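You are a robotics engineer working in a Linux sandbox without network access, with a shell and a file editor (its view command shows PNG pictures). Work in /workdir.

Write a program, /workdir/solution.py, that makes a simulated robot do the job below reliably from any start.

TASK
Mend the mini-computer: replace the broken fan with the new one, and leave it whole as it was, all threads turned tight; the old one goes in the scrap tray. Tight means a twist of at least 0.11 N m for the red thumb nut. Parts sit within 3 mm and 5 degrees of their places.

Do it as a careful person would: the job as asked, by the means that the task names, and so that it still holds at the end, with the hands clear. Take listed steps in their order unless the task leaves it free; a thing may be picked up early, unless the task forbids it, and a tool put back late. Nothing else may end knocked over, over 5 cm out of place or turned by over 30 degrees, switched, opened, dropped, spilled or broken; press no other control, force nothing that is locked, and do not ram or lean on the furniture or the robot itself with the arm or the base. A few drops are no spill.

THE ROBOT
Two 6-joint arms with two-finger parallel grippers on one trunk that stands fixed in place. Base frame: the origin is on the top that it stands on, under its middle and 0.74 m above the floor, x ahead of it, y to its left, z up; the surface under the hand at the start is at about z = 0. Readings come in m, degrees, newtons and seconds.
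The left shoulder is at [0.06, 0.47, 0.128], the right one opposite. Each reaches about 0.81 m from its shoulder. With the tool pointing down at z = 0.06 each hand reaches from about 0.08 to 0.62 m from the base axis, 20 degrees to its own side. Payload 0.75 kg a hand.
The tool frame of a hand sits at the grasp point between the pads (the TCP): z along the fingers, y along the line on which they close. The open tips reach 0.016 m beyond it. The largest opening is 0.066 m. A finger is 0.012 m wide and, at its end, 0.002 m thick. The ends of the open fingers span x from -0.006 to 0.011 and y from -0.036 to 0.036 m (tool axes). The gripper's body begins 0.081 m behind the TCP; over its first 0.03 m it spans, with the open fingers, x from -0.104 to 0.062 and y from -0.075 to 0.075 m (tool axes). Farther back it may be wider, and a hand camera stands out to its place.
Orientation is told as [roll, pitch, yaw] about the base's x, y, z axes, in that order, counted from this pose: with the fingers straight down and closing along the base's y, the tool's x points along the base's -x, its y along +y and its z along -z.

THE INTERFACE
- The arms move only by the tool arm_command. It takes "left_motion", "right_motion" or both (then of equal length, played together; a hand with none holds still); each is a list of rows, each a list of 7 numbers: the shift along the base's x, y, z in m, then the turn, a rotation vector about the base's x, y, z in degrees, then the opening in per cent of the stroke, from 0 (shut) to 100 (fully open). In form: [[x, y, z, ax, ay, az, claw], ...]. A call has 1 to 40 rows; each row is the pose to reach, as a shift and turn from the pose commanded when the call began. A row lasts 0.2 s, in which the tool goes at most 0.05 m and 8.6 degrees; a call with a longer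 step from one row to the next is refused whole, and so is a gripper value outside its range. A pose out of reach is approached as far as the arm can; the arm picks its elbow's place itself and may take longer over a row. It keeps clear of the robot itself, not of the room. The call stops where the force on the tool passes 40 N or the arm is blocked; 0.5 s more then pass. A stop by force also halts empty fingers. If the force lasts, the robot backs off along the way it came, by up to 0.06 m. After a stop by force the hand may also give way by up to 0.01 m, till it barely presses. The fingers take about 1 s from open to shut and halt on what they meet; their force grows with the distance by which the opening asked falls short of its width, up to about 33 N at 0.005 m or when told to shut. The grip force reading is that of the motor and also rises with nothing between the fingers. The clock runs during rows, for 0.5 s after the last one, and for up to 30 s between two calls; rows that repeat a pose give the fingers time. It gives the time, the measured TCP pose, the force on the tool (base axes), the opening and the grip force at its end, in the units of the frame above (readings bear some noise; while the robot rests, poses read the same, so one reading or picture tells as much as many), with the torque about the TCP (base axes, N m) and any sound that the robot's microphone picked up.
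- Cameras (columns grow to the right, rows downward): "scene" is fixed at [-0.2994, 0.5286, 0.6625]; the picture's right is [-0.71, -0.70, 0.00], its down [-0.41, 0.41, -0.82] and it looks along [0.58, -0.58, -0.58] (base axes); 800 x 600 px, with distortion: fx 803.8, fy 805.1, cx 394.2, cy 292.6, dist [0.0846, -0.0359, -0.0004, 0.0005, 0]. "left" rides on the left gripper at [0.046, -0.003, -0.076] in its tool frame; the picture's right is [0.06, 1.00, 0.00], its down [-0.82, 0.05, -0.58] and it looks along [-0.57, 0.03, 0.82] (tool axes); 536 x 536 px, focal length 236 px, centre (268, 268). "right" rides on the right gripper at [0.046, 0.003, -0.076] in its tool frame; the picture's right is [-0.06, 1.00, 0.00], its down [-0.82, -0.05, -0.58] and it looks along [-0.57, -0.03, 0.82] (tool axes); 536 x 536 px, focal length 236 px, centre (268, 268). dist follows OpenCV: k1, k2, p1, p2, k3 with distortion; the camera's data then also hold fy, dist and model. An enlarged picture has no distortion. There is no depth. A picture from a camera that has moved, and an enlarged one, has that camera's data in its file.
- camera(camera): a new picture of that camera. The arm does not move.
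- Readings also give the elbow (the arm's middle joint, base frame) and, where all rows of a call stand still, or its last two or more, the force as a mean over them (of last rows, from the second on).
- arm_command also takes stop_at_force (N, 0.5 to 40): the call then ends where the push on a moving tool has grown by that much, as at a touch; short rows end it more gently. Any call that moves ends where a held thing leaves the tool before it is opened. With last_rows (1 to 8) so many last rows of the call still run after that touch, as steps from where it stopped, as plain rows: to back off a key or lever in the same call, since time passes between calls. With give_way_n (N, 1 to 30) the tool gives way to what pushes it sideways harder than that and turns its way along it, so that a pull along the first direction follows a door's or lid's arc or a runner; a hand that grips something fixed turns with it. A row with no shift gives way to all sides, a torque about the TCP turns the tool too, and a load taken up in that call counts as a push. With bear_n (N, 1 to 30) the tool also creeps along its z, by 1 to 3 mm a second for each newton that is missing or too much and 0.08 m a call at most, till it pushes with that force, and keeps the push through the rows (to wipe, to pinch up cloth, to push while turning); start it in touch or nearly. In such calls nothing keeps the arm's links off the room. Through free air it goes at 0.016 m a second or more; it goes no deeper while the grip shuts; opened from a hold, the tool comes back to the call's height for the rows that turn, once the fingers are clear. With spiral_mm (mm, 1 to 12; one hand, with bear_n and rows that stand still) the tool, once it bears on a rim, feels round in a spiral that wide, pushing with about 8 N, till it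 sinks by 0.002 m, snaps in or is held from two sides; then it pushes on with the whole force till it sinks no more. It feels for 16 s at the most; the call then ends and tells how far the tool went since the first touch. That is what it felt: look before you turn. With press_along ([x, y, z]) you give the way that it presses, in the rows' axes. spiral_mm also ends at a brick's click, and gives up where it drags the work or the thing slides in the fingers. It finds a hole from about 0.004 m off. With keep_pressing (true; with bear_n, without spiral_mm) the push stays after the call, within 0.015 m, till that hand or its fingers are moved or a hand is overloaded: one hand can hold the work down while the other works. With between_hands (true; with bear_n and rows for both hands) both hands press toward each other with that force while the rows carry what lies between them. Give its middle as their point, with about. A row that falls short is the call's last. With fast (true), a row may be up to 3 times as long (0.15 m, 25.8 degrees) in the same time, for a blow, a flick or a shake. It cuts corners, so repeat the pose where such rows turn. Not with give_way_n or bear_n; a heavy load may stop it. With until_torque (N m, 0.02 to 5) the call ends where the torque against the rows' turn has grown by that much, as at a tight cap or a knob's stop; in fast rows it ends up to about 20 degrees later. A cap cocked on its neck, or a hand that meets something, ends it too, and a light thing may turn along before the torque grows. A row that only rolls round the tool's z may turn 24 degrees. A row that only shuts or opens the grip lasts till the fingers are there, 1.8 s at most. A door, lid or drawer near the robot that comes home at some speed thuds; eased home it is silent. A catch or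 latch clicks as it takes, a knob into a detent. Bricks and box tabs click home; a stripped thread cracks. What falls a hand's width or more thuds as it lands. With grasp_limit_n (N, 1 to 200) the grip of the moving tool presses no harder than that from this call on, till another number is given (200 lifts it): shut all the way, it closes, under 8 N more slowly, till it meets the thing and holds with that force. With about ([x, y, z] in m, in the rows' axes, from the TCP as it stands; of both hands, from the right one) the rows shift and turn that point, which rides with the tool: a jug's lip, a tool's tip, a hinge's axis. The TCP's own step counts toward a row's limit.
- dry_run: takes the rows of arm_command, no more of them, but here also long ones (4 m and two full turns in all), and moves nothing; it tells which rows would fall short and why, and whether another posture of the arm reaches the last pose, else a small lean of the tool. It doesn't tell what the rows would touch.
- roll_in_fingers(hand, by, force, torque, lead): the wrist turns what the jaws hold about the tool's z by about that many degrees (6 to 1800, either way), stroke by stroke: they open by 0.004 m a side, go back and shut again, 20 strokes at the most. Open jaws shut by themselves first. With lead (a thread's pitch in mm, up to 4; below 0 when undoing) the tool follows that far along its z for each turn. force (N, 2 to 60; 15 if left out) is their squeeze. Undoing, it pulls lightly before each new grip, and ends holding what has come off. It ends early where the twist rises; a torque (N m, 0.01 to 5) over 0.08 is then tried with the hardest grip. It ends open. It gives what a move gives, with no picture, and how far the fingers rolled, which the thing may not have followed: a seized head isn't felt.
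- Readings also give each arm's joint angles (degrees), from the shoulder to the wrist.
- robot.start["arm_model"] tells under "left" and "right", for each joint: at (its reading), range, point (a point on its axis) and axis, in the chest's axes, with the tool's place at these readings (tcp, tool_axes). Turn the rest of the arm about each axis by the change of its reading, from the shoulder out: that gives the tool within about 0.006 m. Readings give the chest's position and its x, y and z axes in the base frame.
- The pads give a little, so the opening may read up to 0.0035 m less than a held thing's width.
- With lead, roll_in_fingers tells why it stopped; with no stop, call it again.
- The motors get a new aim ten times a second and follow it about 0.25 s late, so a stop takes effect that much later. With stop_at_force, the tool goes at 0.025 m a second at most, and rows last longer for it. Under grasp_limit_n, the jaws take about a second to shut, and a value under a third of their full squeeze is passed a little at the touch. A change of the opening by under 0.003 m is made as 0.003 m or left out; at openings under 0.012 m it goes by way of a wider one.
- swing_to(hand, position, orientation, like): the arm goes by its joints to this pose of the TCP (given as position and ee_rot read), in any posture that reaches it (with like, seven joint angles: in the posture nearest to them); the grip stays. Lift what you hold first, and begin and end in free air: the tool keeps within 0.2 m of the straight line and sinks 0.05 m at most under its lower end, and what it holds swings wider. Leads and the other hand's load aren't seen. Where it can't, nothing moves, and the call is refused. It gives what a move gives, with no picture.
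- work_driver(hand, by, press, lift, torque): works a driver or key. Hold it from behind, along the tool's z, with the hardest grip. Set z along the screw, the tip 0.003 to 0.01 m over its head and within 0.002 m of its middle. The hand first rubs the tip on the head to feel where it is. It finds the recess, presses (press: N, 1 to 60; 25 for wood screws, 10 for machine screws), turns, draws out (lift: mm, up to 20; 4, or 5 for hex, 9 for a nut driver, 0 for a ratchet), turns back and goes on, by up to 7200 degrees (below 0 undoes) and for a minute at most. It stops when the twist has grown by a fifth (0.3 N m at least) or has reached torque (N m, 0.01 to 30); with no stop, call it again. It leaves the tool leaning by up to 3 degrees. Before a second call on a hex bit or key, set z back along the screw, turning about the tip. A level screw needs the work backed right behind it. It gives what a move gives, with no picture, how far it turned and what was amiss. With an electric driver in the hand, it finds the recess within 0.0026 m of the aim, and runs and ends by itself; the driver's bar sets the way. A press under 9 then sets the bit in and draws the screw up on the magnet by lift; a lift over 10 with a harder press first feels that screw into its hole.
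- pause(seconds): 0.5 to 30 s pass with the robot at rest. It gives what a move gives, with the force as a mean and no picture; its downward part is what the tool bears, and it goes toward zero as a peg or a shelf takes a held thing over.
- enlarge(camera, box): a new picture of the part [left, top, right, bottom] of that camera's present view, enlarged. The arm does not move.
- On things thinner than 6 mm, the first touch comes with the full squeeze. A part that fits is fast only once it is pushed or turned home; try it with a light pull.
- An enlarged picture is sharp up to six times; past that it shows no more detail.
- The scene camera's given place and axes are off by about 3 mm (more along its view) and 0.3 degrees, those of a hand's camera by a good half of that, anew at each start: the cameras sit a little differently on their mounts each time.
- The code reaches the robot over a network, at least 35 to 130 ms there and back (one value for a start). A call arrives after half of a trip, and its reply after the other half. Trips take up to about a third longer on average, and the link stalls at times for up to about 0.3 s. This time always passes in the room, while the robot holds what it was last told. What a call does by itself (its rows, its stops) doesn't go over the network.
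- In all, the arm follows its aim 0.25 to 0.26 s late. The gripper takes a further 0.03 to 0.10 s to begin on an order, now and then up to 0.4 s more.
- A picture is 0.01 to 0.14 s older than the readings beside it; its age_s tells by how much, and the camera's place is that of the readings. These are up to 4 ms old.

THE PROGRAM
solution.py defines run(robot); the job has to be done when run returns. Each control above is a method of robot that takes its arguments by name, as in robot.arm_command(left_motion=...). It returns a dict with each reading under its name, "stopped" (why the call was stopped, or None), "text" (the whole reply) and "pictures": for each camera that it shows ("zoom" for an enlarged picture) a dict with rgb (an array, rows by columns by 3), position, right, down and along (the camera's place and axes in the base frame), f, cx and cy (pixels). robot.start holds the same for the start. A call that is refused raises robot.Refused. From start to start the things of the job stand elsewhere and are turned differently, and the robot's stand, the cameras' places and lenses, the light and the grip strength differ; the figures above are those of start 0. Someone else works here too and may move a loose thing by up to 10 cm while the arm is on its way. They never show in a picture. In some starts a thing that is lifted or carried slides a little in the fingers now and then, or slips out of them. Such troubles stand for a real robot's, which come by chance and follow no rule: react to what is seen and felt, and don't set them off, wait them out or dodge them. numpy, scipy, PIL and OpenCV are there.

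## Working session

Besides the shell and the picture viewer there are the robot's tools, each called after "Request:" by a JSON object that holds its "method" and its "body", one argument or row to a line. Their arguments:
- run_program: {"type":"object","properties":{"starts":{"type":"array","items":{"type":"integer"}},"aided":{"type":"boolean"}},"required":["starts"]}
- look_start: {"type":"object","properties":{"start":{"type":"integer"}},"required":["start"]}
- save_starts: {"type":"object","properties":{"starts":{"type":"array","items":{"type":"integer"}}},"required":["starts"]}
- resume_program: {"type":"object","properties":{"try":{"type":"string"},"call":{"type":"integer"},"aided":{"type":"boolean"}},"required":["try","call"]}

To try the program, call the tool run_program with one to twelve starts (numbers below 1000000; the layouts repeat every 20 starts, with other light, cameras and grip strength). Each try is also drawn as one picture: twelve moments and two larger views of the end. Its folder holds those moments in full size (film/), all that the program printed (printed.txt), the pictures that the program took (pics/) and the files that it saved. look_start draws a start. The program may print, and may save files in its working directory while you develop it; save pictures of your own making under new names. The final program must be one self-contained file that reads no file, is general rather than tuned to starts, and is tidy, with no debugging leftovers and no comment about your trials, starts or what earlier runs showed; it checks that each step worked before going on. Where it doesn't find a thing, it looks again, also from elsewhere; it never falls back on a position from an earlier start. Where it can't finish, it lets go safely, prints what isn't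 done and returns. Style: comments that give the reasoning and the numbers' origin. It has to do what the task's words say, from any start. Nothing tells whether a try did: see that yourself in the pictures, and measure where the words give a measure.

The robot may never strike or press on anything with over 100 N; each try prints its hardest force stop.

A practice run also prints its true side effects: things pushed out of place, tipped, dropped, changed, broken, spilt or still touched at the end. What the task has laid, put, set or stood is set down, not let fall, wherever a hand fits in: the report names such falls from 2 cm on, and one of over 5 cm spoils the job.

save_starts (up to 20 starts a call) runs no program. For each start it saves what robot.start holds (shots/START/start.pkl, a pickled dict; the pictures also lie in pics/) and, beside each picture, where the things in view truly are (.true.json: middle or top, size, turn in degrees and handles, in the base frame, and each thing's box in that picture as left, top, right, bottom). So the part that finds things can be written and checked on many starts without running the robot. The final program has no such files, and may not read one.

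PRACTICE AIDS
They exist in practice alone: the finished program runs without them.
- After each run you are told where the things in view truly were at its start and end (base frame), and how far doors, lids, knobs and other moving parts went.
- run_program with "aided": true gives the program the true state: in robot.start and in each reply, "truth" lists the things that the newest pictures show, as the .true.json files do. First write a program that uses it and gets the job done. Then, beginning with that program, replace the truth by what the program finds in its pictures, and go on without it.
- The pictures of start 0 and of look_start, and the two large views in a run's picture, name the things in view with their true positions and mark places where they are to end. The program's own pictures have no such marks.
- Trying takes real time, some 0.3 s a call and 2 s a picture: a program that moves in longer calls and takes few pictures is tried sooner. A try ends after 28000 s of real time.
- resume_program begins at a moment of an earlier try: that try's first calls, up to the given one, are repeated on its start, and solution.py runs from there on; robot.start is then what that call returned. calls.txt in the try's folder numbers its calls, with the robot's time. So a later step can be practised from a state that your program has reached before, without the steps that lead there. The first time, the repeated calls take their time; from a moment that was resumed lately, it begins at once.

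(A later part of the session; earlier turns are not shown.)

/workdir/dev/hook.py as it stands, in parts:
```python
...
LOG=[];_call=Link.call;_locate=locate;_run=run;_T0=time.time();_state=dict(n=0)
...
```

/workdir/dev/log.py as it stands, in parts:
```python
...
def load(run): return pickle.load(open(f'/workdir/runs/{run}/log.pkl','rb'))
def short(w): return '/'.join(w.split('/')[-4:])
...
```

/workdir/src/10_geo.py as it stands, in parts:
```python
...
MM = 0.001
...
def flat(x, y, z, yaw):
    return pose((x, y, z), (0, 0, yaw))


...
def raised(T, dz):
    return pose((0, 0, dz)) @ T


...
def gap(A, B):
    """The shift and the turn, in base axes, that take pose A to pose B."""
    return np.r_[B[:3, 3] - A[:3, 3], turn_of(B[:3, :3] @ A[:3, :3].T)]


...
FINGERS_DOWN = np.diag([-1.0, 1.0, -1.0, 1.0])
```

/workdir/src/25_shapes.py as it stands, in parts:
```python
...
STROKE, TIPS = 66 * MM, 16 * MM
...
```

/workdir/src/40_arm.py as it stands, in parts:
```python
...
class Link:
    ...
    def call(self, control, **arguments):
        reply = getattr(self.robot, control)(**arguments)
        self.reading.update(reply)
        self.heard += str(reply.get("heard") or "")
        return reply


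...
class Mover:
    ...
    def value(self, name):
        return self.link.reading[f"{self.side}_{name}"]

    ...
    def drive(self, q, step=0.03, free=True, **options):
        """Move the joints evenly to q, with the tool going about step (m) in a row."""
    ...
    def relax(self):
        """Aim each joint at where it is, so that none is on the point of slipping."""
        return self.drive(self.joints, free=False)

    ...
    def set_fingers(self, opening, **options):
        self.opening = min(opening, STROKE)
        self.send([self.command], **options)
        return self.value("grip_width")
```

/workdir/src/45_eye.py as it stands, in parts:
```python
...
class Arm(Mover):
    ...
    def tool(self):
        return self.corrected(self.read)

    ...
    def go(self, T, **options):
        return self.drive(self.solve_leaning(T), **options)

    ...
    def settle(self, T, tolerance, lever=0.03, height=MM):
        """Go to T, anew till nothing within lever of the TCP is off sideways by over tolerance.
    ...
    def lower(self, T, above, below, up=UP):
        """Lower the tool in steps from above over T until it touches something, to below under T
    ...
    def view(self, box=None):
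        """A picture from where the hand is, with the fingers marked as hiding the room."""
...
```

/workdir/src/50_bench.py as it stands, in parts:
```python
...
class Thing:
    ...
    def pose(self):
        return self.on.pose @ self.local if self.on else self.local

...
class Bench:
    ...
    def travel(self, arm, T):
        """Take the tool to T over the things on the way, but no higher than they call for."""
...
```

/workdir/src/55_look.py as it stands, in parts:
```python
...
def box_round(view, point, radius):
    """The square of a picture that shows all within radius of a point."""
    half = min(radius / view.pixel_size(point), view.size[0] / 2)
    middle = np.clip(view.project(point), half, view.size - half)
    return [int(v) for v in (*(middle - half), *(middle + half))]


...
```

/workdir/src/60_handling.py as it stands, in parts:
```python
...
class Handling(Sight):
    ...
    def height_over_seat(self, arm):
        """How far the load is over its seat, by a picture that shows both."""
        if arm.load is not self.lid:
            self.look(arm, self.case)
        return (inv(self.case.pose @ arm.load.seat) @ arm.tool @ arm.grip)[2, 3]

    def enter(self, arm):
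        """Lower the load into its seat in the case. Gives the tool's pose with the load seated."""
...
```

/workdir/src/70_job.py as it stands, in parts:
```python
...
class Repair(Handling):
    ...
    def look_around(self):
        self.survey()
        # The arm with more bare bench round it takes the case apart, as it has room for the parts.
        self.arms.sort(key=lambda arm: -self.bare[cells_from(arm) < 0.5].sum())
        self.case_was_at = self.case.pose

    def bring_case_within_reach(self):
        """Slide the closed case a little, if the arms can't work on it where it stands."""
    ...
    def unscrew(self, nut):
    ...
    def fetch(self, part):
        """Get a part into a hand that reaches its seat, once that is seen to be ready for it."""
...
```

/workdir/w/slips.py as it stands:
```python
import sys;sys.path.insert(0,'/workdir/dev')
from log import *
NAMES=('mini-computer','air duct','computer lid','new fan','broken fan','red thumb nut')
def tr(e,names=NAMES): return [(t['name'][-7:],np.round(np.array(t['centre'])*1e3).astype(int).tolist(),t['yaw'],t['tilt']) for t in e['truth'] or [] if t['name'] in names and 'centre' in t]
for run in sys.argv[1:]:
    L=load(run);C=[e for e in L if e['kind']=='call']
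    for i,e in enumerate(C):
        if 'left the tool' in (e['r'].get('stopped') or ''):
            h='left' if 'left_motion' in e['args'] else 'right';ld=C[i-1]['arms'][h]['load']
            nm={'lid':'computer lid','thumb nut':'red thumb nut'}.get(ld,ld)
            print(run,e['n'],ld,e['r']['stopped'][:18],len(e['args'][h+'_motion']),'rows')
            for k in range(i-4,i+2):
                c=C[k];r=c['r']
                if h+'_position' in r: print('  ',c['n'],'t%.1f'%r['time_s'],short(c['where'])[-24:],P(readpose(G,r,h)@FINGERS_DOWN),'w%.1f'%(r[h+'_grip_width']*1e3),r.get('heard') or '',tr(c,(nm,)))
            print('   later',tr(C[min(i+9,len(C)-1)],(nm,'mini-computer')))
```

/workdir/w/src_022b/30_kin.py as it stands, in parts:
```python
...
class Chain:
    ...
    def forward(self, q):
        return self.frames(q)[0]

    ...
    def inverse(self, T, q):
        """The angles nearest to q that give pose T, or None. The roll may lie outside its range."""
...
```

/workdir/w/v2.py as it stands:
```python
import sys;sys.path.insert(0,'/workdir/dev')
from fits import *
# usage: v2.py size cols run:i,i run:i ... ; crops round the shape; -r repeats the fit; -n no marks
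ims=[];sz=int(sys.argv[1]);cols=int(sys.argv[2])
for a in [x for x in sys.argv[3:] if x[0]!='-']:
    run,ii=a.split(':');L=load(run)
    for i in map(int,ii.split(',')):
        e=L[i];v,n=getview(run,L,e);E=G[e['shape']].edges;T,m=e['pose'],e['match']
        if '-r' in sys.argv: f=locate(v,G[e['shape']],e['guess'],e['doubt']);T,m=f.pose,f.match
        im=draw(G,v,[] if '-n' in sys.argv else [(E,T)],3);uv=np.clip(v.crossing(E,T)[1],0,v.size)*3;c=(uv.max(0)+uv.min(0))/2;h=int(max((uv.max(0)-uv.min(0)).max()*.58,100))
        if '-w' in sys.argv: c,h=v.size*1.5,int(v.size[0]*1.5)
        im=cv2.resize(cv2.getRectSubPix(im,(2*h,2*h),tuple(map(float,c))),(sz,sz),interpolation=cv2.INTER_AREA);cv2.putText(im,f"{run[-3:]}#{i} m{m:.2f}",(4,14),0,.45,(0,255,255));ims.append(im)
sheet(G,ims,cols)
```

```bash
cd /workdir; python3 w/slips.py $(for r in runs/*; do [ -f $r/log.pkl ] && basename $r; done) 2>&1 | grep -E '^0|later' | cut -c1-200 | head -60; tail -qn1 runs/022*/printed.txt; ls -ld --time-style=full-iso runs/02[123]* | awk '{print $7,$9}'; ls dev
```

```text
real 1341 s, fits 102 s
real 1750 s, fits 116 s
real 828 s, fits 76 s
real 658 s, fits 51 s
<run_path>.Mishap: the left arm was stopped (stopped in row 4 (left hand): the arm was blocked; the commanded pose is now the measured one)
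real 975 s, fits 78 s
real 1478 s, fits 114 s
real 945 s, fits 99 s
real 892 s, fits 93 s
real 1427 s, fits 117 s
real 1493 s, fits 143 s
real 1430 s, fits 118 s
01:50:08.799813328 runs/021_start3
01:49:13.183813328 runs/021_start5
02:17:02.955813328 runs/022_start1
02:22:19.543813328 runs/022_start11
02:06:49.775813328 runs/022_start13
02:04:51.935813328 runs/022_start15
01:57:03.599813328 runs/022_start17
02:09:26.083813328 runs/022_start18
02:17:44.127813328 runs/022_start19
02:10:12.375813328 runs/022_start2
02:09:52.871813328 runs/022_start4
02:17:48.883813328 runs/022_start6
02:19:48.219813328 runs/022_start8
02:18:08.715813328 runs/022_start9
03:22:31.259813328 runs/023_start0
03:33:48.631813328 runs/023_start13
03:32:10.979813328 runs/023_start18
03:34:40.123813328 runs/023_start4
acc.py
base0.py
bench.py
build.py
exp_tight.py
fit0.py
fits.py
hook.py
kin0.py
lib0.py
log.py
mont.py
refit.py
util.py
x0.py
```

```bash
cd /workdir; cat > w/st.py <<'E'
import sys;sys.path.insert(0,'/workdir/dev')
from log import *
for run in sys.argv[1:]:
    try: L=load(run)
    except Exception: continue
    for e in L:
        if e['kind']=='call' and e['r'].get('stopped') and 'until_torque' not in e['args']: print(run,e['n'],short(e['where']),e['r']['stopped'][:150],e['r'].get('heard'))
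E
python3 w/st.py $(ls runs) | cut -c1-260; python3 w/slips.py 022_start2 022_start4 022_start13 022_start15 022_start18 023_start13 2>&1 | cut -c1-220
```

```text
022_start2 413 broken fan stopped in row 5 ( 9 rows
   409 t491.7 _old_fan/fetch/take/lift (326.0 -4.0 57.8 y2.5 t2.3) w48.8 pop [('ken fan', [323, 2, 40], -87.0, 0)]
   410 t492.5 _old_fan/fetch/take/lift (326.1 -3.9 69.5 y2.2 t2.3) w48.8  [('ken fan', [323, 2, 52], -87.0, 0)]
   412 t494.3 scrap_old_fan/travel (326.1 -3.9 90.9 y2.1 t2.2) w48.8  [('ken fan', [324, 2, 73], -88.0, 1)]
   413 t496.3 scrap_old_fan/travel (240.7 -48.7 104.8 y29.1 t0.9) w0.0  [('ken fan', [282, -11, 28], -87.0, 27)]
   414 t497.3 recover/set_fingers (239.9 -48.5 104.8 y29.1 t1.1) w13.9  [('ken fan', [282, -11, 28], -87.0, 27)]
   later [('omputer', [323, 2, 27], -87.0, 0), ('ken fan', [282, -11, 28], -87.0, 27)]
022_start13 403 new fan stopped in row 6 ( 6 rows
   399 t490.7 fit/fetch/take/lift (312.3 -151.2 33.1 y169.5 t0.4) w48.7  [('new fan', [316, -153, 16], -11.0, 0)]
   400 t491.7 fit/fetch/take/lift (311.3 -150.6 44.8 y169.5 t0.4) w48.7  [('new fan', [315, -152, 27], -11.0, 0)]
   402 t493.6 it/enter/overlook/travel (311.8 -151.0 91.6 y169.4 t0.5) w48.7  [('new fan', [316, -152, 74], -11.0, 1)]
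   403 t496.2 it/enter/overlook/travel (234.4 -14.9 152.0 y-163.1 t0.9) w0.0  [('new fan', [244, -54, 30], 11.0, 24)]
   404 t497.2 recover/set_fingers (234.4 -14.9 152.0 y-163.1 t0.9) w14.1  [('new fan', [244, -54, 30], 11.0, 24)]
   later [('omputer', [251, -11, 27], -74.0, 0), ('new fan', [244, -54, 30], 11.0, 24)]
023_start13 405 new fan stopped in row 6 ( 6 rows
   401 t507.6 fit/fetch/take/lift (314.3 -150.9 30.9 y79.6 t0.1) w48.7  [('new fan', [315, -155, 14], -11.0, 0)]
   402 t508.6 fit/fetch/take/lift (313.8 -151.9 42.9 y79.5 t0.1) w48.7  [('new fan', [315, -156, 26], -11.0, 0)]
   404 t510.2 fit/enter/travel (314.7 -151.8 89.6 y79.5 t0.1) w48.7  [('new fan', [315, -155, 73], -11.0, 0)]
   405 t512.3 fit/enter/travel (259.5 -25.0 92.0 y103.5 t0.7) w0.0  [('new fan', [272, -62, 38], 2.0, 45)]
   406 t513.2 /empty_hand/let_go/relax (259.4 -25.0 92.0 y103.5 t0.7) w0.0  [('new fan', [277, -56, 33], 16.0, 45)]
   later [('omputer', [251, -11, 27], -74.0, 0), ('new fan', [277, -56, 33], 16.0, 45)]Traceback (most recent call last):
  File "/workdir/w/st.py", line 7, in <module>
    if e['kind']=='call' and e['r'].get('stopped') and 'until_torque' not in e['args']: print(run,e['n'],short(e['where']),e['r']['stopped'][:150],e['r'].get('heard'))
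       ~^^^^^^^^
KeyError: 'kind'
```

```bash
cd /workdir; cat dev/build.py; cat > dev/exp_spiral.py <<'E'
def tr(reply,name='nut'): return [(np.round(np.array(t['centre'])*1e3).astype(int).tolist(),t['yaw'],t['tilt']) for t in reply.get('truth') or [] if 'centre' in t and (name in t['name'] or t['name']=='mini-computer')]
def _run(robot):
    r=Repair(robot);r.look_around();r.bring_case_within_reach();nut=r.nuts[0];r.unscrew(nut)
    arm=r.fetch(nut);T=r.enter(arm);print('entered',T[:3,3]*1e3,arm.tool[:3,3]*1e3)
    for off,n,sp in (((2.2,0),5,4),((0,-3.2),5,4),((0,0),5,4),((-2,2),3,5),((0,2.5),8,3)):
        arm.go(raised(arm.tool,6*MM),step=3*MM,free=False)
        U=pose((off[0]*MM,off[1]*MM,0))@T
        arm.go(raised(U,0.012));arm.settle(raised(U,5*MM),0.6*MM,0.009,1.5*MM);o=arm.lower(U,2*MM,5*MM)
        print('off',off,'over %.1f'%(o*1e3),gap(T,arm.tool)[:3]*1e3,arm.value('ft_force'),tr(r.link.reading));t=r.link.reading['time_s']
        rep=r.link.call('arm_command',**{arm.side+'_motion':[[0,0,0,0,0,0,0]]*2},bear_n=n,spiral_mm=sp)
        print('  spiral',n,sp,'dt %.1f'%(rep['time_s']-t),gap(T,arm.tool)[:3]*1e3,arm.value('ft_force'),rep['stopped'],tr(rep),[l for l in rep['text'].split('\n') if not l.startswith(('left','right','chest','time','truth'))],{k:v for k,v in rep.items() if not k.startswith(('left','right','chest','time','truth','text','pict'))})
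        arm.command=arm.chain.forward(arm.joints+arm.lag[:,0]);arm.lag_spread[:,0,0]+=0.3
        arm.relax();print('  relaxed',gap(T,arm.tool)[:3]*1e3,arm.value('ft_force'),'h %.1f'%(1e3*r.height_over_seat(arm)))
    arm.go(raised(arm.tool,0.03),step=3*MM,free=False)
    # lay the nut on its side, and picture it
    spot=r.spot(nut,arm,arm);r.travel(arm,raised(spot,0.12)@pose()@FINGERS_DOWN)
    def show(yaw):
        for lean in (30,60,90,110):
            q=arm.chain.inverse(flat(spot[0,3],spot[1,3],0.13,yaw)@pose(turn=(0,-lean,0))@FINGERS_DOWN,arm.joints)
            if q is None: print('no ik',lean);break
            arm.drive(q)
    out=spot[:2,3]-arm.shoulder[:2,3];show(np.degrees(np.arctan2(out[1],out[0])))
    print(arm.tool,tr(r.link.reading))
    arm.load=None;arm.set_fingers(STROKE);r.link.call('pause',seconds=1);print('dropped',tr(r.link.reading))
    arm.go(raised(spot,0.15)@FINGERS_DOWN);v=arm.view();print('seen',tr(r.link.reading))
    c=[t['centre'] for t in r.link.reading['truth'] if 'nut' in t['name'] and t['centre'][2]<0.03]
    for yaw in (0,90,-90) if c else ():
        for h in (0.1,0.04):
            try: r.travel(arm,flat(c[0][0],c[0][1],h,yaw)@FINGERS_DOWN)
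            except Mishap: continue
            v=arm.view();v=arm.view(box_round(v,np.array(c[0]),0.025));print(yaw,h,len(LOG)-1)
E
python3 dev/build.py dev/hook.py dev/exp_spiral.py
```

```text
"""build.py [extra files...]: concatenates src into solution.py, then the extras"""
import glob,sys
s=''.join(open(f).read() for f in sorted(glob.glob('/workdir/src/*.py')))
for f in sys.argv[1:]: s+='\n'+open(f).read()
open('/workdir/solution.py','w').write(s);compile(s,'solution.py','exec');print(len(s.split('\n')),'lines')
1898 lines
```

Request:
{"method": "run_program", "body": {
  "starts": [1,9,19],
  "aided": true
}}

```text
start 1: the program crashed; ended at 341 s after 254 calls; force stops 0; side effects: mini nut1 is still touched; mini lid is still touched; picture: runs/024_start1/film.png
truly, at the start (base frame, m): mini-computer middle [0.319, 0.28, 0.027], turned -56.0 degrees; air duct middle [0.319, 0.28, 0.041], turned -56.0 degrees; computer lid middle [0.319, 0.28, 0.051], turned -56.0 degrees; new fan middle [0.293, 0.008, 0.006], turned -80.0 degrees; red thumb nut middle [0.238, 0.296, 0.052], turned -56.0 degrees; red thumb nut middle [0.399, 0.265, 0.052], turned -56.0 degrees; broken fan middle [0.319, 0.28, 0.03], turned -56.0 degrees; scrap tray top [0.413, 0.046, 0.004], turned -47.0 degrees; hard drive middle [0.355, -0.134, 0.058], turned -90.0 degrees; hard drive middle [0.355, -0.178, 0.058], turned -90.0 degrees; scrap tray middle [0.413, 0.046, 0.013], turned -47.0 degrees; controller card middle [0.261, -0.2, 0.037], turned -90.0 degrees; hard drive middle [0.355, -0.222, 0.058], turned -90.0 degrees; server fan middle [0.455, -0.153, 0.048], turned -90.0 degrees; drive holder middle [0.368, -0.2, 0.012], turned -90.0 degrees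; hard drive middle [0.355, -0.266, 0.058], turned -90.0 degrees
truly, at the end (base frame, m): mini-computer middle [0.319, 0.283, 0.027], turned -54.0 degrees; air duct middle [0.319, 0.283, 0.041], turned -54.0 degrees; computer lid middle [0.319, 0.283, 0.051], turned -54.0 degrees; new fan middle [0.293, 0.008, 0.006], turned -80.0 degrees; red thumb nut middle [0.238, 0.297, 0.052], turned -54.0 degrees; red thumb nut middle [0.47, 0.201, 0.123], turned -111.0 degrees; broken fan middle [0.319, 0.283, 0.03], turned -54.0 degrees; scrap tray top [0.413, 0.046, 0.004], turned -47.0 degrees; repair leaflet middle [0.624, 0.253, 0.133], turned -89.0 degrees; scrap tray middle [0.413, 0.046, 0.013], turned -47.0 degrees; server frame middle [0.38, -0.405, 0.068], turned -90.0 degrees; drive comb middle [0.25, -0.375, 0.008], turned -90.0 degrees; hard drive middle [0.355, -0.266, 0.058], turned -90.0 degrees; hard drive middle [0.355, -0.222, 0.058], turned -90.0 degrees; front panel middle [0.412, -0.615, 0.064], turned -90.0 degrees; controller card middle [0.261, -0.2, 0.037], turned -90.0 degrees
6] [-1.4, 0.4, 2.8] stopped in row 2 (left hand): it sank and bears again, or is held from two sides; the commanded pose is now the measured one [([318, 283, 27], -55.0, 0), ([238, 296, 52], -55.0, 0), ([399, 269, 57], -139.0, 0)] ['the left tool went since the first touch: [0.0023, 0.0021, -0.0031]', 'stopped in row 2 (left hand): it sank and bears again, or is held from two sides; the commanded pose is now the measured one'] {'stopped': 'stopped in row 2 (left hand): it sank and bears again, or is held from two sides; the commanded pose is now the measured one', 'the left tool went since the first touch': [0.0023, 0.0021, -0.0031], 'stopped in row 2 (left hand)': 'it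 sank and bears again, or is held from two sides; the commanded pose is now the measured one'}
  relaxed [ 0.98  4.03 -0.76] [0.5, -0.1, 1.0] h -0.4
off (0, 2.5) over 2.5 [0.78 2.63 2.49] [-2.7, 2.2, 12.7] [([318, 283, 27], -54.0, 0), ([238, 297, 52], -54.0, 0), ([399, 267, 60], -138.0, 0)]
  spiral 8 3 dt 16.8 [0.78 3.43 2.39] [-8.7, 0.4, 10.5] None [([319, 283, 27], -54.0, 0), ([238, 297, 52], -54.0, 0), ([399, 268, 60], -139.0, 1)] ['the left tool went since the first touch: [-0.0003, 0.0007, -0.0001]'] {'stopped': None, 'the left tool went since the first touch': [-0.0003, 0.0007, -0.0001]}
  relaxed [1.18 3.43 2.39] [-7.8, 1.2, 9.3] h 2.5
real 477 s, fits 42 s
Traceback (most recent call last):
  File "solution.py", line 1863, in run
    try: _run(robot)
         ~~~~^^^^^^^
  File "solution.py", line 1888, in _run
    out=spot[:2,3]-arm.shoulder[:2,3];show(np.degrees(np.arctan2(out[1],out[0])))
                                      ~~~~^^^^^^^^^^^^^^^^^^^^^^^^^^^^^^^^^^^^^^^
  File "solution.py", line 1887, in show
    arm.drive(q)
    ~~~~~~~~~^^^
  File "solution.py", line 1850, in _w
    q0,lag=self.joints,self.lag.copy();r=_drive(self,q,*a,**k)
                                         ~~~~~~^^^^^^^^^^^^^^^
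  File "solution.py", line 645, in drive
    reply = self.send(poses[1:], **options)
  File "solution.py", line 795, in send
    raise Mishap(f"the {self.side} arm was stopped ({reply['stopped']})")
<run_path>.Mishap: the left arm was stopped (stopped in row 6 (left hand): the arm was blocked (forearm on something outside); the commanded pose is now the measured one)

start 9: the program crashed; ended at 358 s after 254 calls; force stops 1, the hardest at 45 N; side effects: none; picture: runs/024_start9/film.png
truly, at the start (base frame, m): mini-computer middle [0.304, 0.112, 0.027], turned -128.0 degrees; air duct middle [0.304, 0.112, 0.041], turned -128.0 degrees; computer lid middle [0.304, 0.112, 0.051], turned -128.0 degrees; new fan middle [0.423, -0.15, 0.006], turned -113.0 degrees; red thumb nut middle [0.294, 0.194, 0.052], turned -128.0 degrees; red thumb nut middle [0.314, 0.031, 0.052], turned -128.0 degrees; broken fan middle [0.304, 0.112, 0.03], turned -128.0 degrees; scrap tray top [0.244, -0.204, 0.004], turned 94.0 degrees; scrap tray middle [0.244, -0.204, 0.013], turned 94.0 degrees; repair leaflet middle [0.633, -0.075, 0.133], turned -89.0 degrees; hard drive middle [0.355, -0.334, 0.058], turned -90.0 degrees; server fan middle [0.455, -0.353, 0.048], turned -90.0 degrees; hard drive middle [0.355, -0.378, 0.058], turned -90.0 degrees; controller card middle [0.261, -0.4, 0.037], turned -90.0 degrees; hard drive middle [0.355, -0.422, 0.058], turned -90.0 degrees; drive holder middle [0.367, -0.4, 0.012], turned -90.0 degrees
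truly, at the end (base frame, m): mini-computer middle [0.298, 0.117, 0.027], turned -123.0 degrees; air duct middle [0.299, 0.116, 0.041], turned -123.0 degrees; computer lid middle [0.298, 0.117, 0.051], turned -123.0 degrees; new fan middle [0.423, -0.15, 0.006], turned -113.0 degrees; red thumb nut middle [0.225, 0.348, 0.007], turned 52.0 degrees; red thumb nut middle [0.316, 0.036, 0.052], turned -123.0 degrees; broken fan middle [0.298, 0.117, 0.03], turned -123.0 degrees; scrap tray top [0.244, -0.204, 0.004], turned 94.0 degrees; hard drive middle [0.355, -0.422, 0.058], turned -90.0 degrees; hard drive middle [0.355, -0.466, 0.058], turned -90.0 degrees; hard drive middle [0.355, -0.378, 0.058], turned -90.0 degrees; controller card middle [0.261, -0.4, 0.037], turned -90.0 degrees; hard drive middle [0.355, -0.334, 0.058], turned -90.0 degrees; dust screen middle [0.455, -0.447, 0.056], turned -90.0 degrees; drive holder middle [0.367, -0.4, 0.012], turned -90.0 degrees; server fan middle [0.455, -0.353, 0.048], turned -90.0 degrees
the commanded pose is now the measured one'] {'stopped': 'stopped in row 2 (left hand): it sank and bears again, or is held from two sides; the commanded pose is now the measured one', 'the left tool went since the first touch': [-0.0053, 0.0, -0.003], 'stopped in row 2 (left hand)': 'it sank and bears again, or is held from two sides; the commanded pose is now the measured one'}
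  relaxed [-6.75  1.29 -1.21] [-0.5, 0.5, 0.7] h -1.6
off (0, 2.5) over -1.2 [ 0.65  1.49 -1.18] [-0.9, 0.8, 12.9] [([298, 117, 27], -123.0, 0), ([291, 198, 57], -59.0, 1), ([316, 37, 52], -123.0, 0)]
  spiral 8 3 dt 16.9 [ 1.35  4.39 -2.28] [1.5, -2.3, 9.0] None [([298, 117, 27], -123.0, 0), ([291, 200, 56], -60.0, 3), ([316, 36, 52], -123.0, 0)] ['the left tool went since the first touch: [0.0005, 0.0029, -0.0009]'] {'stopped': None, 'the left tool went since the first touch': [0.0005, 0.0029, -0.0009]}
  relaxed [ 1.55  4.89 -2.78] [2.8, -3.7, 4.5] h -3.9
no ik 110
[[-0.51  0.56  0.66  0.33]
 [ 0.37  0.83 -0.42  0.28]
 [-0.78  0.04 -0.63  0.11]
 [ 0.    0.    0.    1.  ]] [([298, 117, 27], -123.0, 0), ([339, 270, 109], -143.0, 48), ([316, 36, 52], -123.0, 0)]
dropped [([298, 117, 27], -123.0, 0), ([225, 348, 7], 52.0, 180), ([316, 36, 52], -123.0, 0)]
real 497 s, fits 48 s
Traceback (most recent call last):
  File "solution.py", line 1863, in run
    try: _run(robot)
         ~~~~^^^^^^^
  File "solution.py", line 1891, in _run
    arm.go(raised(spot,0.15)@FINGERS_DOWN);v=arm.view();print('seen',tr(r.link.reading))
    ~~~~~~^^^^^^^^^^^^^^^^^^^^^^^^^^^^^^^^
  File "solution.py", line 782, in go
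    return self.drive(self.solve_leaning(T), **options)
           ~~~~~~~~~~^^^^^^^^^^^^^^^^^^^^^^^^^^^^^^^^^^
  File "solution.py", line 1850, in _w
    q0,lag=self.joints,self.lag.copy();r=_drive(self,q,*a,**k)
                                         ~~~~~~^^^^^^^^^^^^^^^
  File "solution.py", line 645, in drive
    reply = self.send(poses[1:], **options)
  File "solution.py", line 795, in send
    raise Mishap(f"the {self.side} arm was stopped ({reply['stopped']})")
<run_path>.Mishap: the left arm was stopped (stopped in row 11 (left hand): the force on the tool passed its limit at 45 N (the readings are from after the stop); the commanded pose is now the measured one)

start 19: the program crashed; ended at 222 s after 184 calls; force stops 0; side effects: mini nut0 is still touched; picture: runs/024_start19/film.png
truly, at the start (base frame, m): mini-computer middle [0.438, 0.241, 0.027], turned -101.0 degrees; air duct middle [0.438, 0.241, 0.041], turned -101.0 degrees; computer lid middle [0.438, 0.241, 0.051], turned -101.0 degrees; new fan middle [0.16, 0.009, 0.006], turned -52.0 degrees; red thumb nut middle [0.392, 0.309, 0.052], turned -101.0 degrees; red thumb nut middle [0.483, 0.173, 0.052], turned -101.0 degrees; broken fan middle [0.438, 0.241, 0.03], turned -101.0 degrees; scrap tray top [0.304, -0.064, 0.004], turned 77.0 degrees; server frame middle [0.38, -0.455, 0.068], turned -90.0 degrees; hard drive middle [0.355, -0.316, 0.058], turned -90.0 degrees; dust screen middle [0.455, -0.297, 0.056], turned -90.0 degrees; front panel middle [0.412, -0.665, 0.064], turned -90.0 degrees; vented panel middle [0.449, -0.665, 0.064], turned -90.0 degrees; drive comb middle [0.25, -0.425, 0.008], turned -90.0 degrees; hard drive middle [0.355,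 -0.272, 0.058], turned -90.0 degrees; server leaflet middle [0.644, -0.395, 0.133], turned -90.0 degrees
truly, at the end (base frame, m): mini-computer middle [0.436, 0.243, 0.027], turned -99.0 degrees; air duct middle [0.436, 0.243, 0.041], turned -99.0 degrees; computer lid middle [0.436, 0.243, 0.051], turned -99.0 degrees; new fan middle [0.16, 0.009, 0.006], turned -52.0 degrees; red thumb nut middle [0.389, 0.328, 0.052], turned -96.0 degrees; red thumb nut middle [0.484, 0.176, 0.052], turned -99.0 degrees; broken fan middle [0.436, 0.243, 0.03], turned -99.0 degrees; scrap tray top [0.304, -0.064, 0.004], turned 77.0 degrees; hard drive middle [0.355, -0.316, 0.058], turned -90.0 degrees; server frame middle [0.38, -0.455, 0.068], turned -90.0 degrees; drive comb middle [0.25, -0.425, 0.008], turned -90.0 degrees; hard drive middle [0.355, -0.272, 0.058], turned -90.0 degrees; controller card middle [0.261, -0.25, 0.037], turned -90.0 degrees; hard drive middle [0.355, -0.228, 0.058], turned -90.0 degrees; dust screen middle [0.455, -0.297, 0.056], turned -90.0 degrees; drive holder middle [0.367, -0.25, 0.012], turned -90.0 degrees
real 319 s, fits 53 s
Traceback (most recent call last):
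  File "solution.py", line 1863, in run
    try: _run(robot)
         ~~~~^^^^^^^
  File "solution.py", line 1870, in _run
    arm=r.fetch(nut);T=r.enter(arm);print('entered',T[:3,3]*1e3,arm.tool[:3,3]*1e3)
                       ~~~~~~~^^^^^
  File "solution.py", line 1542, in enter
    if self.height_over_seat(arm) < 0.6 * part.entry:
       ~~~~~~~~~~~~~~~~~~~~~^^^^^
  File "solution.py", line 1519, in height_over_seat
    self.look(arm, self.case)
    ~~~~~~~~~^^^^^^^^^^^^^^^^
  File "solution.py", line 1257, in look
    raise Missing(mark.on or mark)
<run_path>.Missing: the case isn't where it was
```

```bash
cd /workdir; for s in 1 9; do grep -vE '^(Trace|  File|    )' runs/024_start$s/printed.txt | cut -c1-230; done; python3 dev/log.py 024_start19 163 190 | cut -c1-200
```

```text
entered [395.52 261.57  69.28] [395.6  261.5   69.18]
off (2.2, 0) over 3.0 [ 2.78 -0.57  3.  ] [-0.4, 1.3, 16.2] [([318, 281, 27], -56.0, 0), ([238, 297, 52], -56.0, 0), ([402, 264, 60], -142.0, 1)]
  spiral 5 4 dt 9.5 [0.08 1.33 0.2 ] [-1.2, 0.5, 2.3] stopped in row 2 (left hand): it sank and bears again, or is held from two sides; the commanded pose is now the measured one [([318, 281, 27], -56.0, 0), ([238, 297, 52], -56.0
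  relaxed [0.08 1.33 0.2 ] [-0.4, 0.7, 1.5] h -0.6
off (0, -3.2) over 2.6 [ 0.08 -3.57  2.65] [-0.8, -0.8, 12.6] [([318, 282, 27], -55.0, 0), ([238, 297, 52], -55.0, 0), ([399, 261, 60], -142.0, 1)]
  spiral 5 4 dt 8.2 [-9.02 -6.77 -5.25] [0.2, 1.1, 3.6] stopped in row 2 (left hand): it sank and bears again, or is held from two sides; the commanded pose is now the measured one [([318, 282, 27], -55.0, 0), ([238, 297, 52], -55
  relaxed [-9.02 -6.87 -5.25] [0.4, -0.3, 1.4] h -5.2
off (0, 0) over 2.9 [ 0.58 -0.37  2.95] [-2.4, 0.7, 11.7] [([318, 282, 27], -55.0, 0), ([238, 297, 52], -55.0, 0), ([399, 265, 60], -141.0, 1)]
  spiral 5 4 dt 13.7 [ 0.78  2.63 -0.15] [-0.3, -0.2, 4.3] stopped in row 2 (left hand): it sank and bears again, or is held from two sides; the commanded pose is now the measured one [([318, 282, 27], -55.0, 0), ([238, 296, 52], 
  relaxed [ 0.78  2.63 -0.05] [0.4, 0.1, 2.2] h -0.4
off (-2, 2) over 2.3 [-1.42  1.83  2.34] [-1.9, 1.5, 15.1] [([318, 283, 27], -55.0, 0), ([238, 296, 52], -55.0, 0), ([397, 267, 60], -140.0, 1)]
  spiral 3 5 dt 9.5 [ 0.98  4.03 -0.76] [-1.4, 0.4, 2.8] stopped in row 2 (left hand): it sank and bears again, or is held from two sides; the commanded pose is now the measured one [([318, 283, 27], -55.0, 0), ([238, 296, 52], -5
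  relaxed [ 0.98  4.03 -0.76] [0.5, -0.1, 1.0] h -0.4
off (0, 2.5) over 2.5 [0.78 2.63 2.49] [-2.7, 2.2, 12.7] [([318, 283, 27], -54.0, 0), ([238, 297, 52], -54.0, 0), ([399, 267, 60], -138.0, 0)]
  spiral 8 3 dt 16.8 [0.78 3.43 2.39] [-8.7, 0.4, 10.5] None [([319, 283, 27], -54.0, 0), ([238, 297, 52], -54.0, 0), ([399, 268, 60], -139.0, 1)] ['the left tool went since the first touch: [-0.0003, 0.0007, -0.0001]'] {'stopped'
  relaxed [1.18 3.43 2.39] [-7.8, 1.2, 9.3] h 2.5
real 477 s, fits 42 s
<run_path>.Mishap: the left arm was stopped (stopped in row 6 (left hand): the arm was blocked (forearm on something outside); the commanded pose is now the measured one)
entered [288.75 198.11  70.19] [288.8  198.4   69.48]
off (2.2, 0) over 2.4 [1.95 0.29 2.39] [-1.2, 1.4, 12.9] [([302, 115, 27], -125.0, 0), ([292, 196, 60], -61.0, 1), ([316, 34, 52], -125.0, 0)]
  spiral 5 4 dt 15.4 [ 5.65  6.59 -5.61] [1.1, -1.4, 4.2] stopped in row 2 (left hand): it sank and bears again, or is held from two sides; the commanded pose is now the measured one [([302, 115, 27], -125.0, 0), ([296, 203, 52], 
  relaxed [ 5.75  6.69 -5.51] [0.3, -1.1, 2.5] h -5.4
off (0, -3.2) over 2.3 [ 0.65 -3.01  2.34] [-1.0, 1.1, 13.0] [([302, 115, 27], -125.0, 0), ([290, 193, 60], -61.0, 1), ([316, 34, 52], -125.0, 0)]
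  spiral 5 4 dt 11.7 [-1.35  0.39 -1.06] [-0.1, -1.5, 6.4] stopped in row 2 (left hand): it sank and bears again, or is held from two sides; the commanded pose is now the measured one [([302, 115, 27], -126.0, 0), ([289, 196, 57],
  relaxed [-1.35  0.39 -1.06] [-0.2, -0.5, 4.9] h -0.9
off (0, 0) over 1.9 [-0.25  0.19  1.86] [0.1, 0.4, 14.8] [([301, 116, 27], -125.0, 0), ([290, 196, 60], -60.0, 1), ([316, 35, 52], -125.0, 0)]
  spiral 5 4 dt 13.6 [-4.55  0.89 -1.64] [0.3, 0.8, 2.9] stopped in row 2 (left hand): it sank and bears again, or is held from two sides; the commanded pose is now the measured one [([301, 116, 27], -124.0, 0), ([286, 197, 57], -
  relaxed [-4.55  0.89 -1.64] [0.9, 0.3, 2.5] h -1.3
off (-2, 2) over 1.6 [-1.55  1.19  1.59] [-2.4, 3.0, 15.4] [([300, 117, 27], -124.0, 0), ([288, 197, 60], -60.0, 1), ([316, 36, 52], -124.0, 0)]
  spiral 3 5 dt 12.6 [-6.75  1.29 -1.31] [-0.8, 1.5, 3.1] stopped in row 2 (left hand): it sank and bears again, or is held from two sides; the commanded pose is now the measured one [([299, 117, 27], -124.0, 0), ([283, 197, 57], 
  relaxed [-6.75  1.29 -1.21] [-0.5, 0.5, 0.7] h -1.6
off (0, 2.5) over -1.2 [ 0.65  1.49 -1.18] [-0.9, 0.8, 12.9] [([298, 117, 27], -123.0, 0), ([291, 198, 57], -59.0, 1), ([316, 37, 52], -123.0, 0)]
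  spiral 8 3 dt 16.9 [ 1.35  4.39 -2.28] [1.5, -2.3, 9.0] None [([298, 117, 27], -123.0, 0), ([291, 200, 56], -60.0, 3), ([316, 36, 52], -123.0, 0)] ['the left tool went since the first touch: [0.0005, 0.0029, -0.0009]'] {'stopped
  relaxed [ 1.55  4.89 -2.78] [2.8, -3.7, 4.5] h -3.9
no ik 110
[[-0.51  0.56  0.66  0.33]
 [ 0.37  0.83 -0.42  0.28]
 [-0.78  0.04 -0.63  0.11]
 [ 0.    0.    0.    1.  ]] [([298, 117, 27], -123.0, 0), ([339, 270, 109], -143.0, 48), ([316, 36, 52], -123.0, 0)]
dropped [([298, 117, 27], -123.0, 0), ([225, 348, 7], 52.0, 180), ([316, 36, 52], -123.0, 0)]
real 497 s, fits 48 s
<run_path>.Mishap: the left arm was stopped (stopped in row 11 (left hand): the force on the tool passed its limit at 45 N (the readings are from after the stop); the commanded pose is now the measured one)
   163 fit#259 take/grip/approach/look NUT (309.6 335.2 0.1 y-11.4 t0.0) d [0.3, 0.6, 0.1, 0.0, -0.0, -0.0] m0.66 s1.00
164 t199 fetch/take/grip/settle l 1 (309.9 336.0 35.0 y-11.2 t5.3) F [0, -1, 2] Tz -0.02 w35.7   
165 t200 fetch/take/grip/settle l 2 (309.9 335.2 22.3 y-11.4 t5.2) F [2, 0, 3] Tz 0.02 w35.7   
166 t201 fetch/take/grip/relax l 1 (309.9 335.2 22.2 y-11.4 t5.2) F [-3, 1, -1] Tz 0.01 w35.7   
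167 t202 take/grip/shut_on/set_fingers l 1 (310.0 335.1 22.3 y-11.4 t5.2) F [-1, 1, 0] Tz 0.03 w16.8   
168 t203 _run/fetch/take/lift l 3 (310.9 334.6 30.6 y-11.4 t5.2) F [2, -1, -4] Tz 0.07 w16.8   
169 t204 _run/fetch/take/lift l 2 (310.6 334.8 43.4 y-11.4 t5.3) F [1, 0, -4] Tz -0.02 w16.8   
   170 fit#272 ake/lift/view/inspect_load NUT (310.6 334.7 20.7 y-11.4 t0.2) d [0.4, -0.1, -0.4, 0.0, 0.2, -0.0] m0.79 s0.72
171 t206 _run/enter/travel l 2 (310.6 335.1 96.2 y-11.4 t5.2) F [0, -1, -3] Tz 0.04 w16.8   
172 t209 _run/enter/travel l 14 (384.5 310.8 96.4 y82.3 t4.9) F [-4, 2, -1] Tz 0.06 w16.8   
   173 fit#278 ter/look/view/inspect_load NUT (384.5 311.1 73.9 y82.4 t0.5) d [0.0, 0.2, -0.3, -0.1, 0.1, 0.0] m0.80 s0.74
   173 fit#279 _run/enter/look LID (439.6 263.5 40.8 y83.6 t0.1) d [5.0, 19.3, -1.2, -0.0, -0.1, 1.3] m0.58 s0.48
   173 fit#280 _run/enter/look LID (437.9 249.6 40.3 y83.8 t2.5) d [3.3, 5.5, -1.7, -1.8, -1.8, 1.5] m0.76 s0.42
   174 fit#282 aim/look/view/inspect_load NUT (384.4 311.2 75.1 y82.4 t0.6) d [0.0, 0.1, -0.1, 0.0, 0.0, 0.0] m0.81 s0.74
   174 fit#283 _run/enter/aim/look LID (439.1 263.7 41.9 y83.7 t0.1) d [-0.5, 0.1, -0.1, -0.1, 0.1, 0.1] m0.62 s0.48
   174 fit#284 _run/enter/aim/look LID (437.1 245.9 41.6 y83.6 t0.4) d [-2.5, -17.6, -0.4, 0.4, 0.2, -0.0] m1.00 s0.39
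175 t216 _run/enter/aim/settle l 2 (386.8 326.8 101.6 y83.5 t4.7) F [6, -2, -1] Tz 0.00 w16.8   
176 t217 _run/enter/aim/settle l 1 (387.5 328.0 97.8 y83.4 t4.7) F [1, 0, 2] Tz -0.01 w16.8   
   177 fit#290 nter/aim/view/inspect_load NUT (387.6 328.3 77.0 y83.5 t0.4) d [-0.0, -0.2, 0.4, 0.2, 0.1, 0.0] m0.75 s0.79
   177 fit#291 _run/enter/aim STUD (392.5 327.4 45.0 y83.7 t0.0) d [4.7, -0.4, -0.0, 0.0, 0.0, -0.0] m0.17 s0.75
178 t218 _run/enter l 2 (387.7 328.0 81.7 y83.5 t4.6) F [0, 0, 2] Tz 0.00 w16.8   
179 t219 _run/enter/settle l 1 (387.8 327.4 76.0 y83.9 t5.2) F [0, -1, 4] Tz -0.01 w16.8   
180 t220 _run/enter/lower l 1 (387.4 327.3 72.9 y83.8 t5.0) F [0, 0, 2] Tz 0.00 w16.8   
181 t221 _run/enter/lower l 1 (387.8 327.3 69.3 y83.6 t4.9) F [1, 0, 3] Tz 0.01 w16.8   
182 t221 _run/enter/lower l 1 (387.6 327.4 66.9 y83.4 t4.9) F [0, -1, 9] Tz 0.00 w16.8   
183 t222 _run/enter/lower l 1 (387.7 327.4 66.7 y83.6 t4.7) F [-2, 0, 15] Tz -0.05 w16.8   
   184 fit#305 eat/look/view/inspect_load NUT (387.9 327.8 45.6 y83.7 t0.3) d [-0.0, 0.2, -0.4, -0.2, 0.1, -0.0] m0.81 s0.74
   184 fit#306 nter/height_over_seat/look LID (441.9 268.3 42.3 y84.0 t0.1) d [2.8, 4.5, 0.3, 0.0, 0.1, 0.3] m0.47 s0.26
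   184 fit#307 nter/height_over_seat/look LID (439.8 249.1 40.1 y84.4 t3.8) d [0.6, -14.7, -1.9, -3.3, 2.0, 0.7] m0.84 s0.20
   184 MISHAP _run/enter/height_over_seat/look/__init__ ("the case isn't where it was",)
```

```bash
cd /workdir; python3 w/v2.py 480 3 024_start19:279,280,284 -w; cat dev/fits.py dev/bench.py; python3 dev/log.py 024_start19 150 173 -f | cut -c1-200
```

```text
"""fits.py run cols size fit-indices...: draws fits"""
import sys;sys.path.insert(0,'/workdir/dev')
from log import *
def picfile(run,L,i):
    fs=sorted([f for f in glob.glob(f'/workdir/runs/{run}'+'/pics/*.png') if not f.split('/')[-1].startswith('000_')],key=lambda f:int(f.split('/')[-1].split('_')[0]))
    return fs[sum('pic' in x and x['kind']=='call' for x in L[:i])]
def getview(run,L,e):
    c=L[e['pic']];f=picfile(run,L,e['pic'])
    v=View(dict(c['pic'],rgb=cv2.imread(f)[:,:,::-1].copy()),e['cam']);v.hidden=cv2.imdecode(e['hidden'],0);return v,c['n']
if __name__=='__main__':
    run=sys.argv[1];L=load(run);ims=[];sz=int(sys.argv[3]);crop='-c' in sys.argv
    for i in [x for x in sys.argv[4:] if x[0]!='-']:
        e=L[int(i)];v,n=getview(run,L,e);E=G[e['shape']].edges
        k=2 if crop else 1
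        im=draw(G,v,[(E,e['pose'])],k)
        if crop:
            uv=v.crossing(E,e['pose'])[1]*k;c=(uv.max(0)+uv.min(0))/2;h=int(max((uv.max(0)-uv.min(0)).max()*.65,80));im=cv2.getRectSubPix(im,(2*h,2*h),tuple(map(float,c)))
        im=cv2.resize(im,(sz,int(sz*im.shape[0]/im.shape[1])),interpolation=cv2.INTER_AREA);cv2.putText(im,f"#{i} n{n} m{e['match']:.2f}",(4,14),0,.45,(0,255,255));ims.append(im)
    sheet(G,ims,int(sys.argv[2]))
"""bench.py shape runs... [-k=trials] [-w=where] [-d=size]: refits from the logged and from perturbed guesses"""
import sys;sys.path.insert(0,'/workdir/dev')
from fits import *
import time
a=[x for x in sys.argv[1:] if x[0]!='-'];opt=dict(x[1:].split('=') for x in sys.argv[1:] if x[0]=='-');ims=[];rng=np.random.default_rng(0);S=G[a[0]+'_SHAPE'];on=[];N=0;bad=0
runs=[d.split('/')[-1] for r in a[1:] for d in sorted(glob.glob(f'/workdir/runs/{r}*'))]
for run in runs:
    L=load(run);seen=set()
    for i,e in enumerate(L):
        if e['kind']=='fit' and e['shape']==a[0]+'_SHAPE' and opt.get('w','') in e['where'] and e['pic'] not in seen and 'find' not in e['where'] and e['match']<float(opt.get('m',9)):
            N+=1
            if N%int(opt.get('e',1)): continue
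            seen.add(e['pic']);v,n=getview(run,L,e);t=time.time();f=locate(v,S,e['guess'],e['doubt']);t=time.time()-t
            fs=[locate(v,S,moved(f.pose,rng.normal(size=6).clip(-2,2)*e['doubt']),e['doubt']) for k in range(int(opt.get('k',3)))]
            b=max([f]+fs,key=Fit.worth);refine(v,S.edges,b.pose,.3e-3,e['doubt']);on.append(refine.last)
            err=[norm(gap(b.pose,x.pose)[:2])*1e3 for x in [f]+fs];bad+=sum(x>1.5 for x in err)
            if 'q' not in opt or max(err)>1.5 or f.match<S.sure+.1: print(run,'#%d'%i,short(e['where'])[-18:],'m%.2f->'%e['match'],' '.join('%.2f'%x.match for x in [f]+fs),'s%.2f'%b.shown,'err',np.round(err,1),'dz %.1f'%(gap(e['guess'],f.pose)[2]*1e3),'%.1fs'%t)
            if 'd' in opt:
                E=S.edges;im=draw(G,v,[(E,f.pose)],2);uv=v.crossing(E,f.pose)[1]*2;uv=np.clip(uv,0,1072);c=(uv.max(0)+uv.min(0))/2;h=int(max((uv.max(0)-uv.min(0)).max()*.6,60));im=cv2.getRectSubPix(im,(2*h,2*h),tuple(map(float,c)));im=cv2.resize(im,(int(opt['d']),)*2,interpolation=cv2.INTER_AREA);cv2.putText(im,f"{run[-3:]}#{i} m{f.match:.2f}",(4,14),0,.45,(0,255,255));ims.append(im)
if ims: sheet(G,ims[:int(opt.get('n',20))],1500//int(opt['d']))
on=np.array(on);g=int(opt.get('g',8));r=on[:,0].sum(0),on[:,1].sum(0);print(len(on),'pictures, bad',bad,'by group',[int(100*r[0][k:k+g].sum()/max(r[1][k:k+g].sum(),1)) for k in range(0,len(r[0]),g)])
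   153 fit#240 _run/unscrew/set_down/look NUT (309.9 334.9 0.4 y-11.3 t0.0) d [-1.2, -0.3, 0.4, -0.0, -0.0, -0.0] m0.59 s1.00
   153 NOTE _run/fetch/make_ready choose thumb nut sq1 -> 0.00 left (0.2 s)
   157 fit#248 _run/fetch/overlook/look LID (434.3 244.1 43.5 y82.3 t0.2) d [0.1, 1.5, 1.5, -0.1, 0.2, 1.9] m0.98 s0.91
   161 fit#255 take/grip/approach/look NUT (309.3 334.6 0.1 y-11.4 t0.0) d [-0.6, -0.3, 0.1, -0.0, -0.0, -0.0] m0.64 s1.00
   163 fit#259 take/grip/approach/look NUT (309.6 335.2 0.1 y-11.4 t0.0) d [0.3, 0.6, 0.1, 0.0, -0.0, -0.0] m0.66 s1.00
   170 fit#272 ake/lift/view/inspect_load NUT (310.6 334.7 20.7 y-11.4 t0.2) d [0.4, -0.1, -0.4, 0.0, 0.2, -0.0] m0.79 s0.72
   173 fit#278 ter/look/view/inspect_load NUT (384.5 311.1 73.9 y82.4 t0.5) d [0.0, 0.2, -0.3, -0.1, 0.1, 0.0] m0.80 s0.74
   173 fit#279 _run/enter/look LID (439.6 263.5 40.8 y83.6 t0.1) d [5.0, 19.3, -1.2, -0.0, -0.1, 1.3] m0.58 s0.48
   173 fit#280 _run/enter/look LID (437.9 249.6 40.3 y83.8 t2.5) d [3.3, 5.5, -1.7, -1.8, -1.8, 1.5] m0.76 s0.42
```

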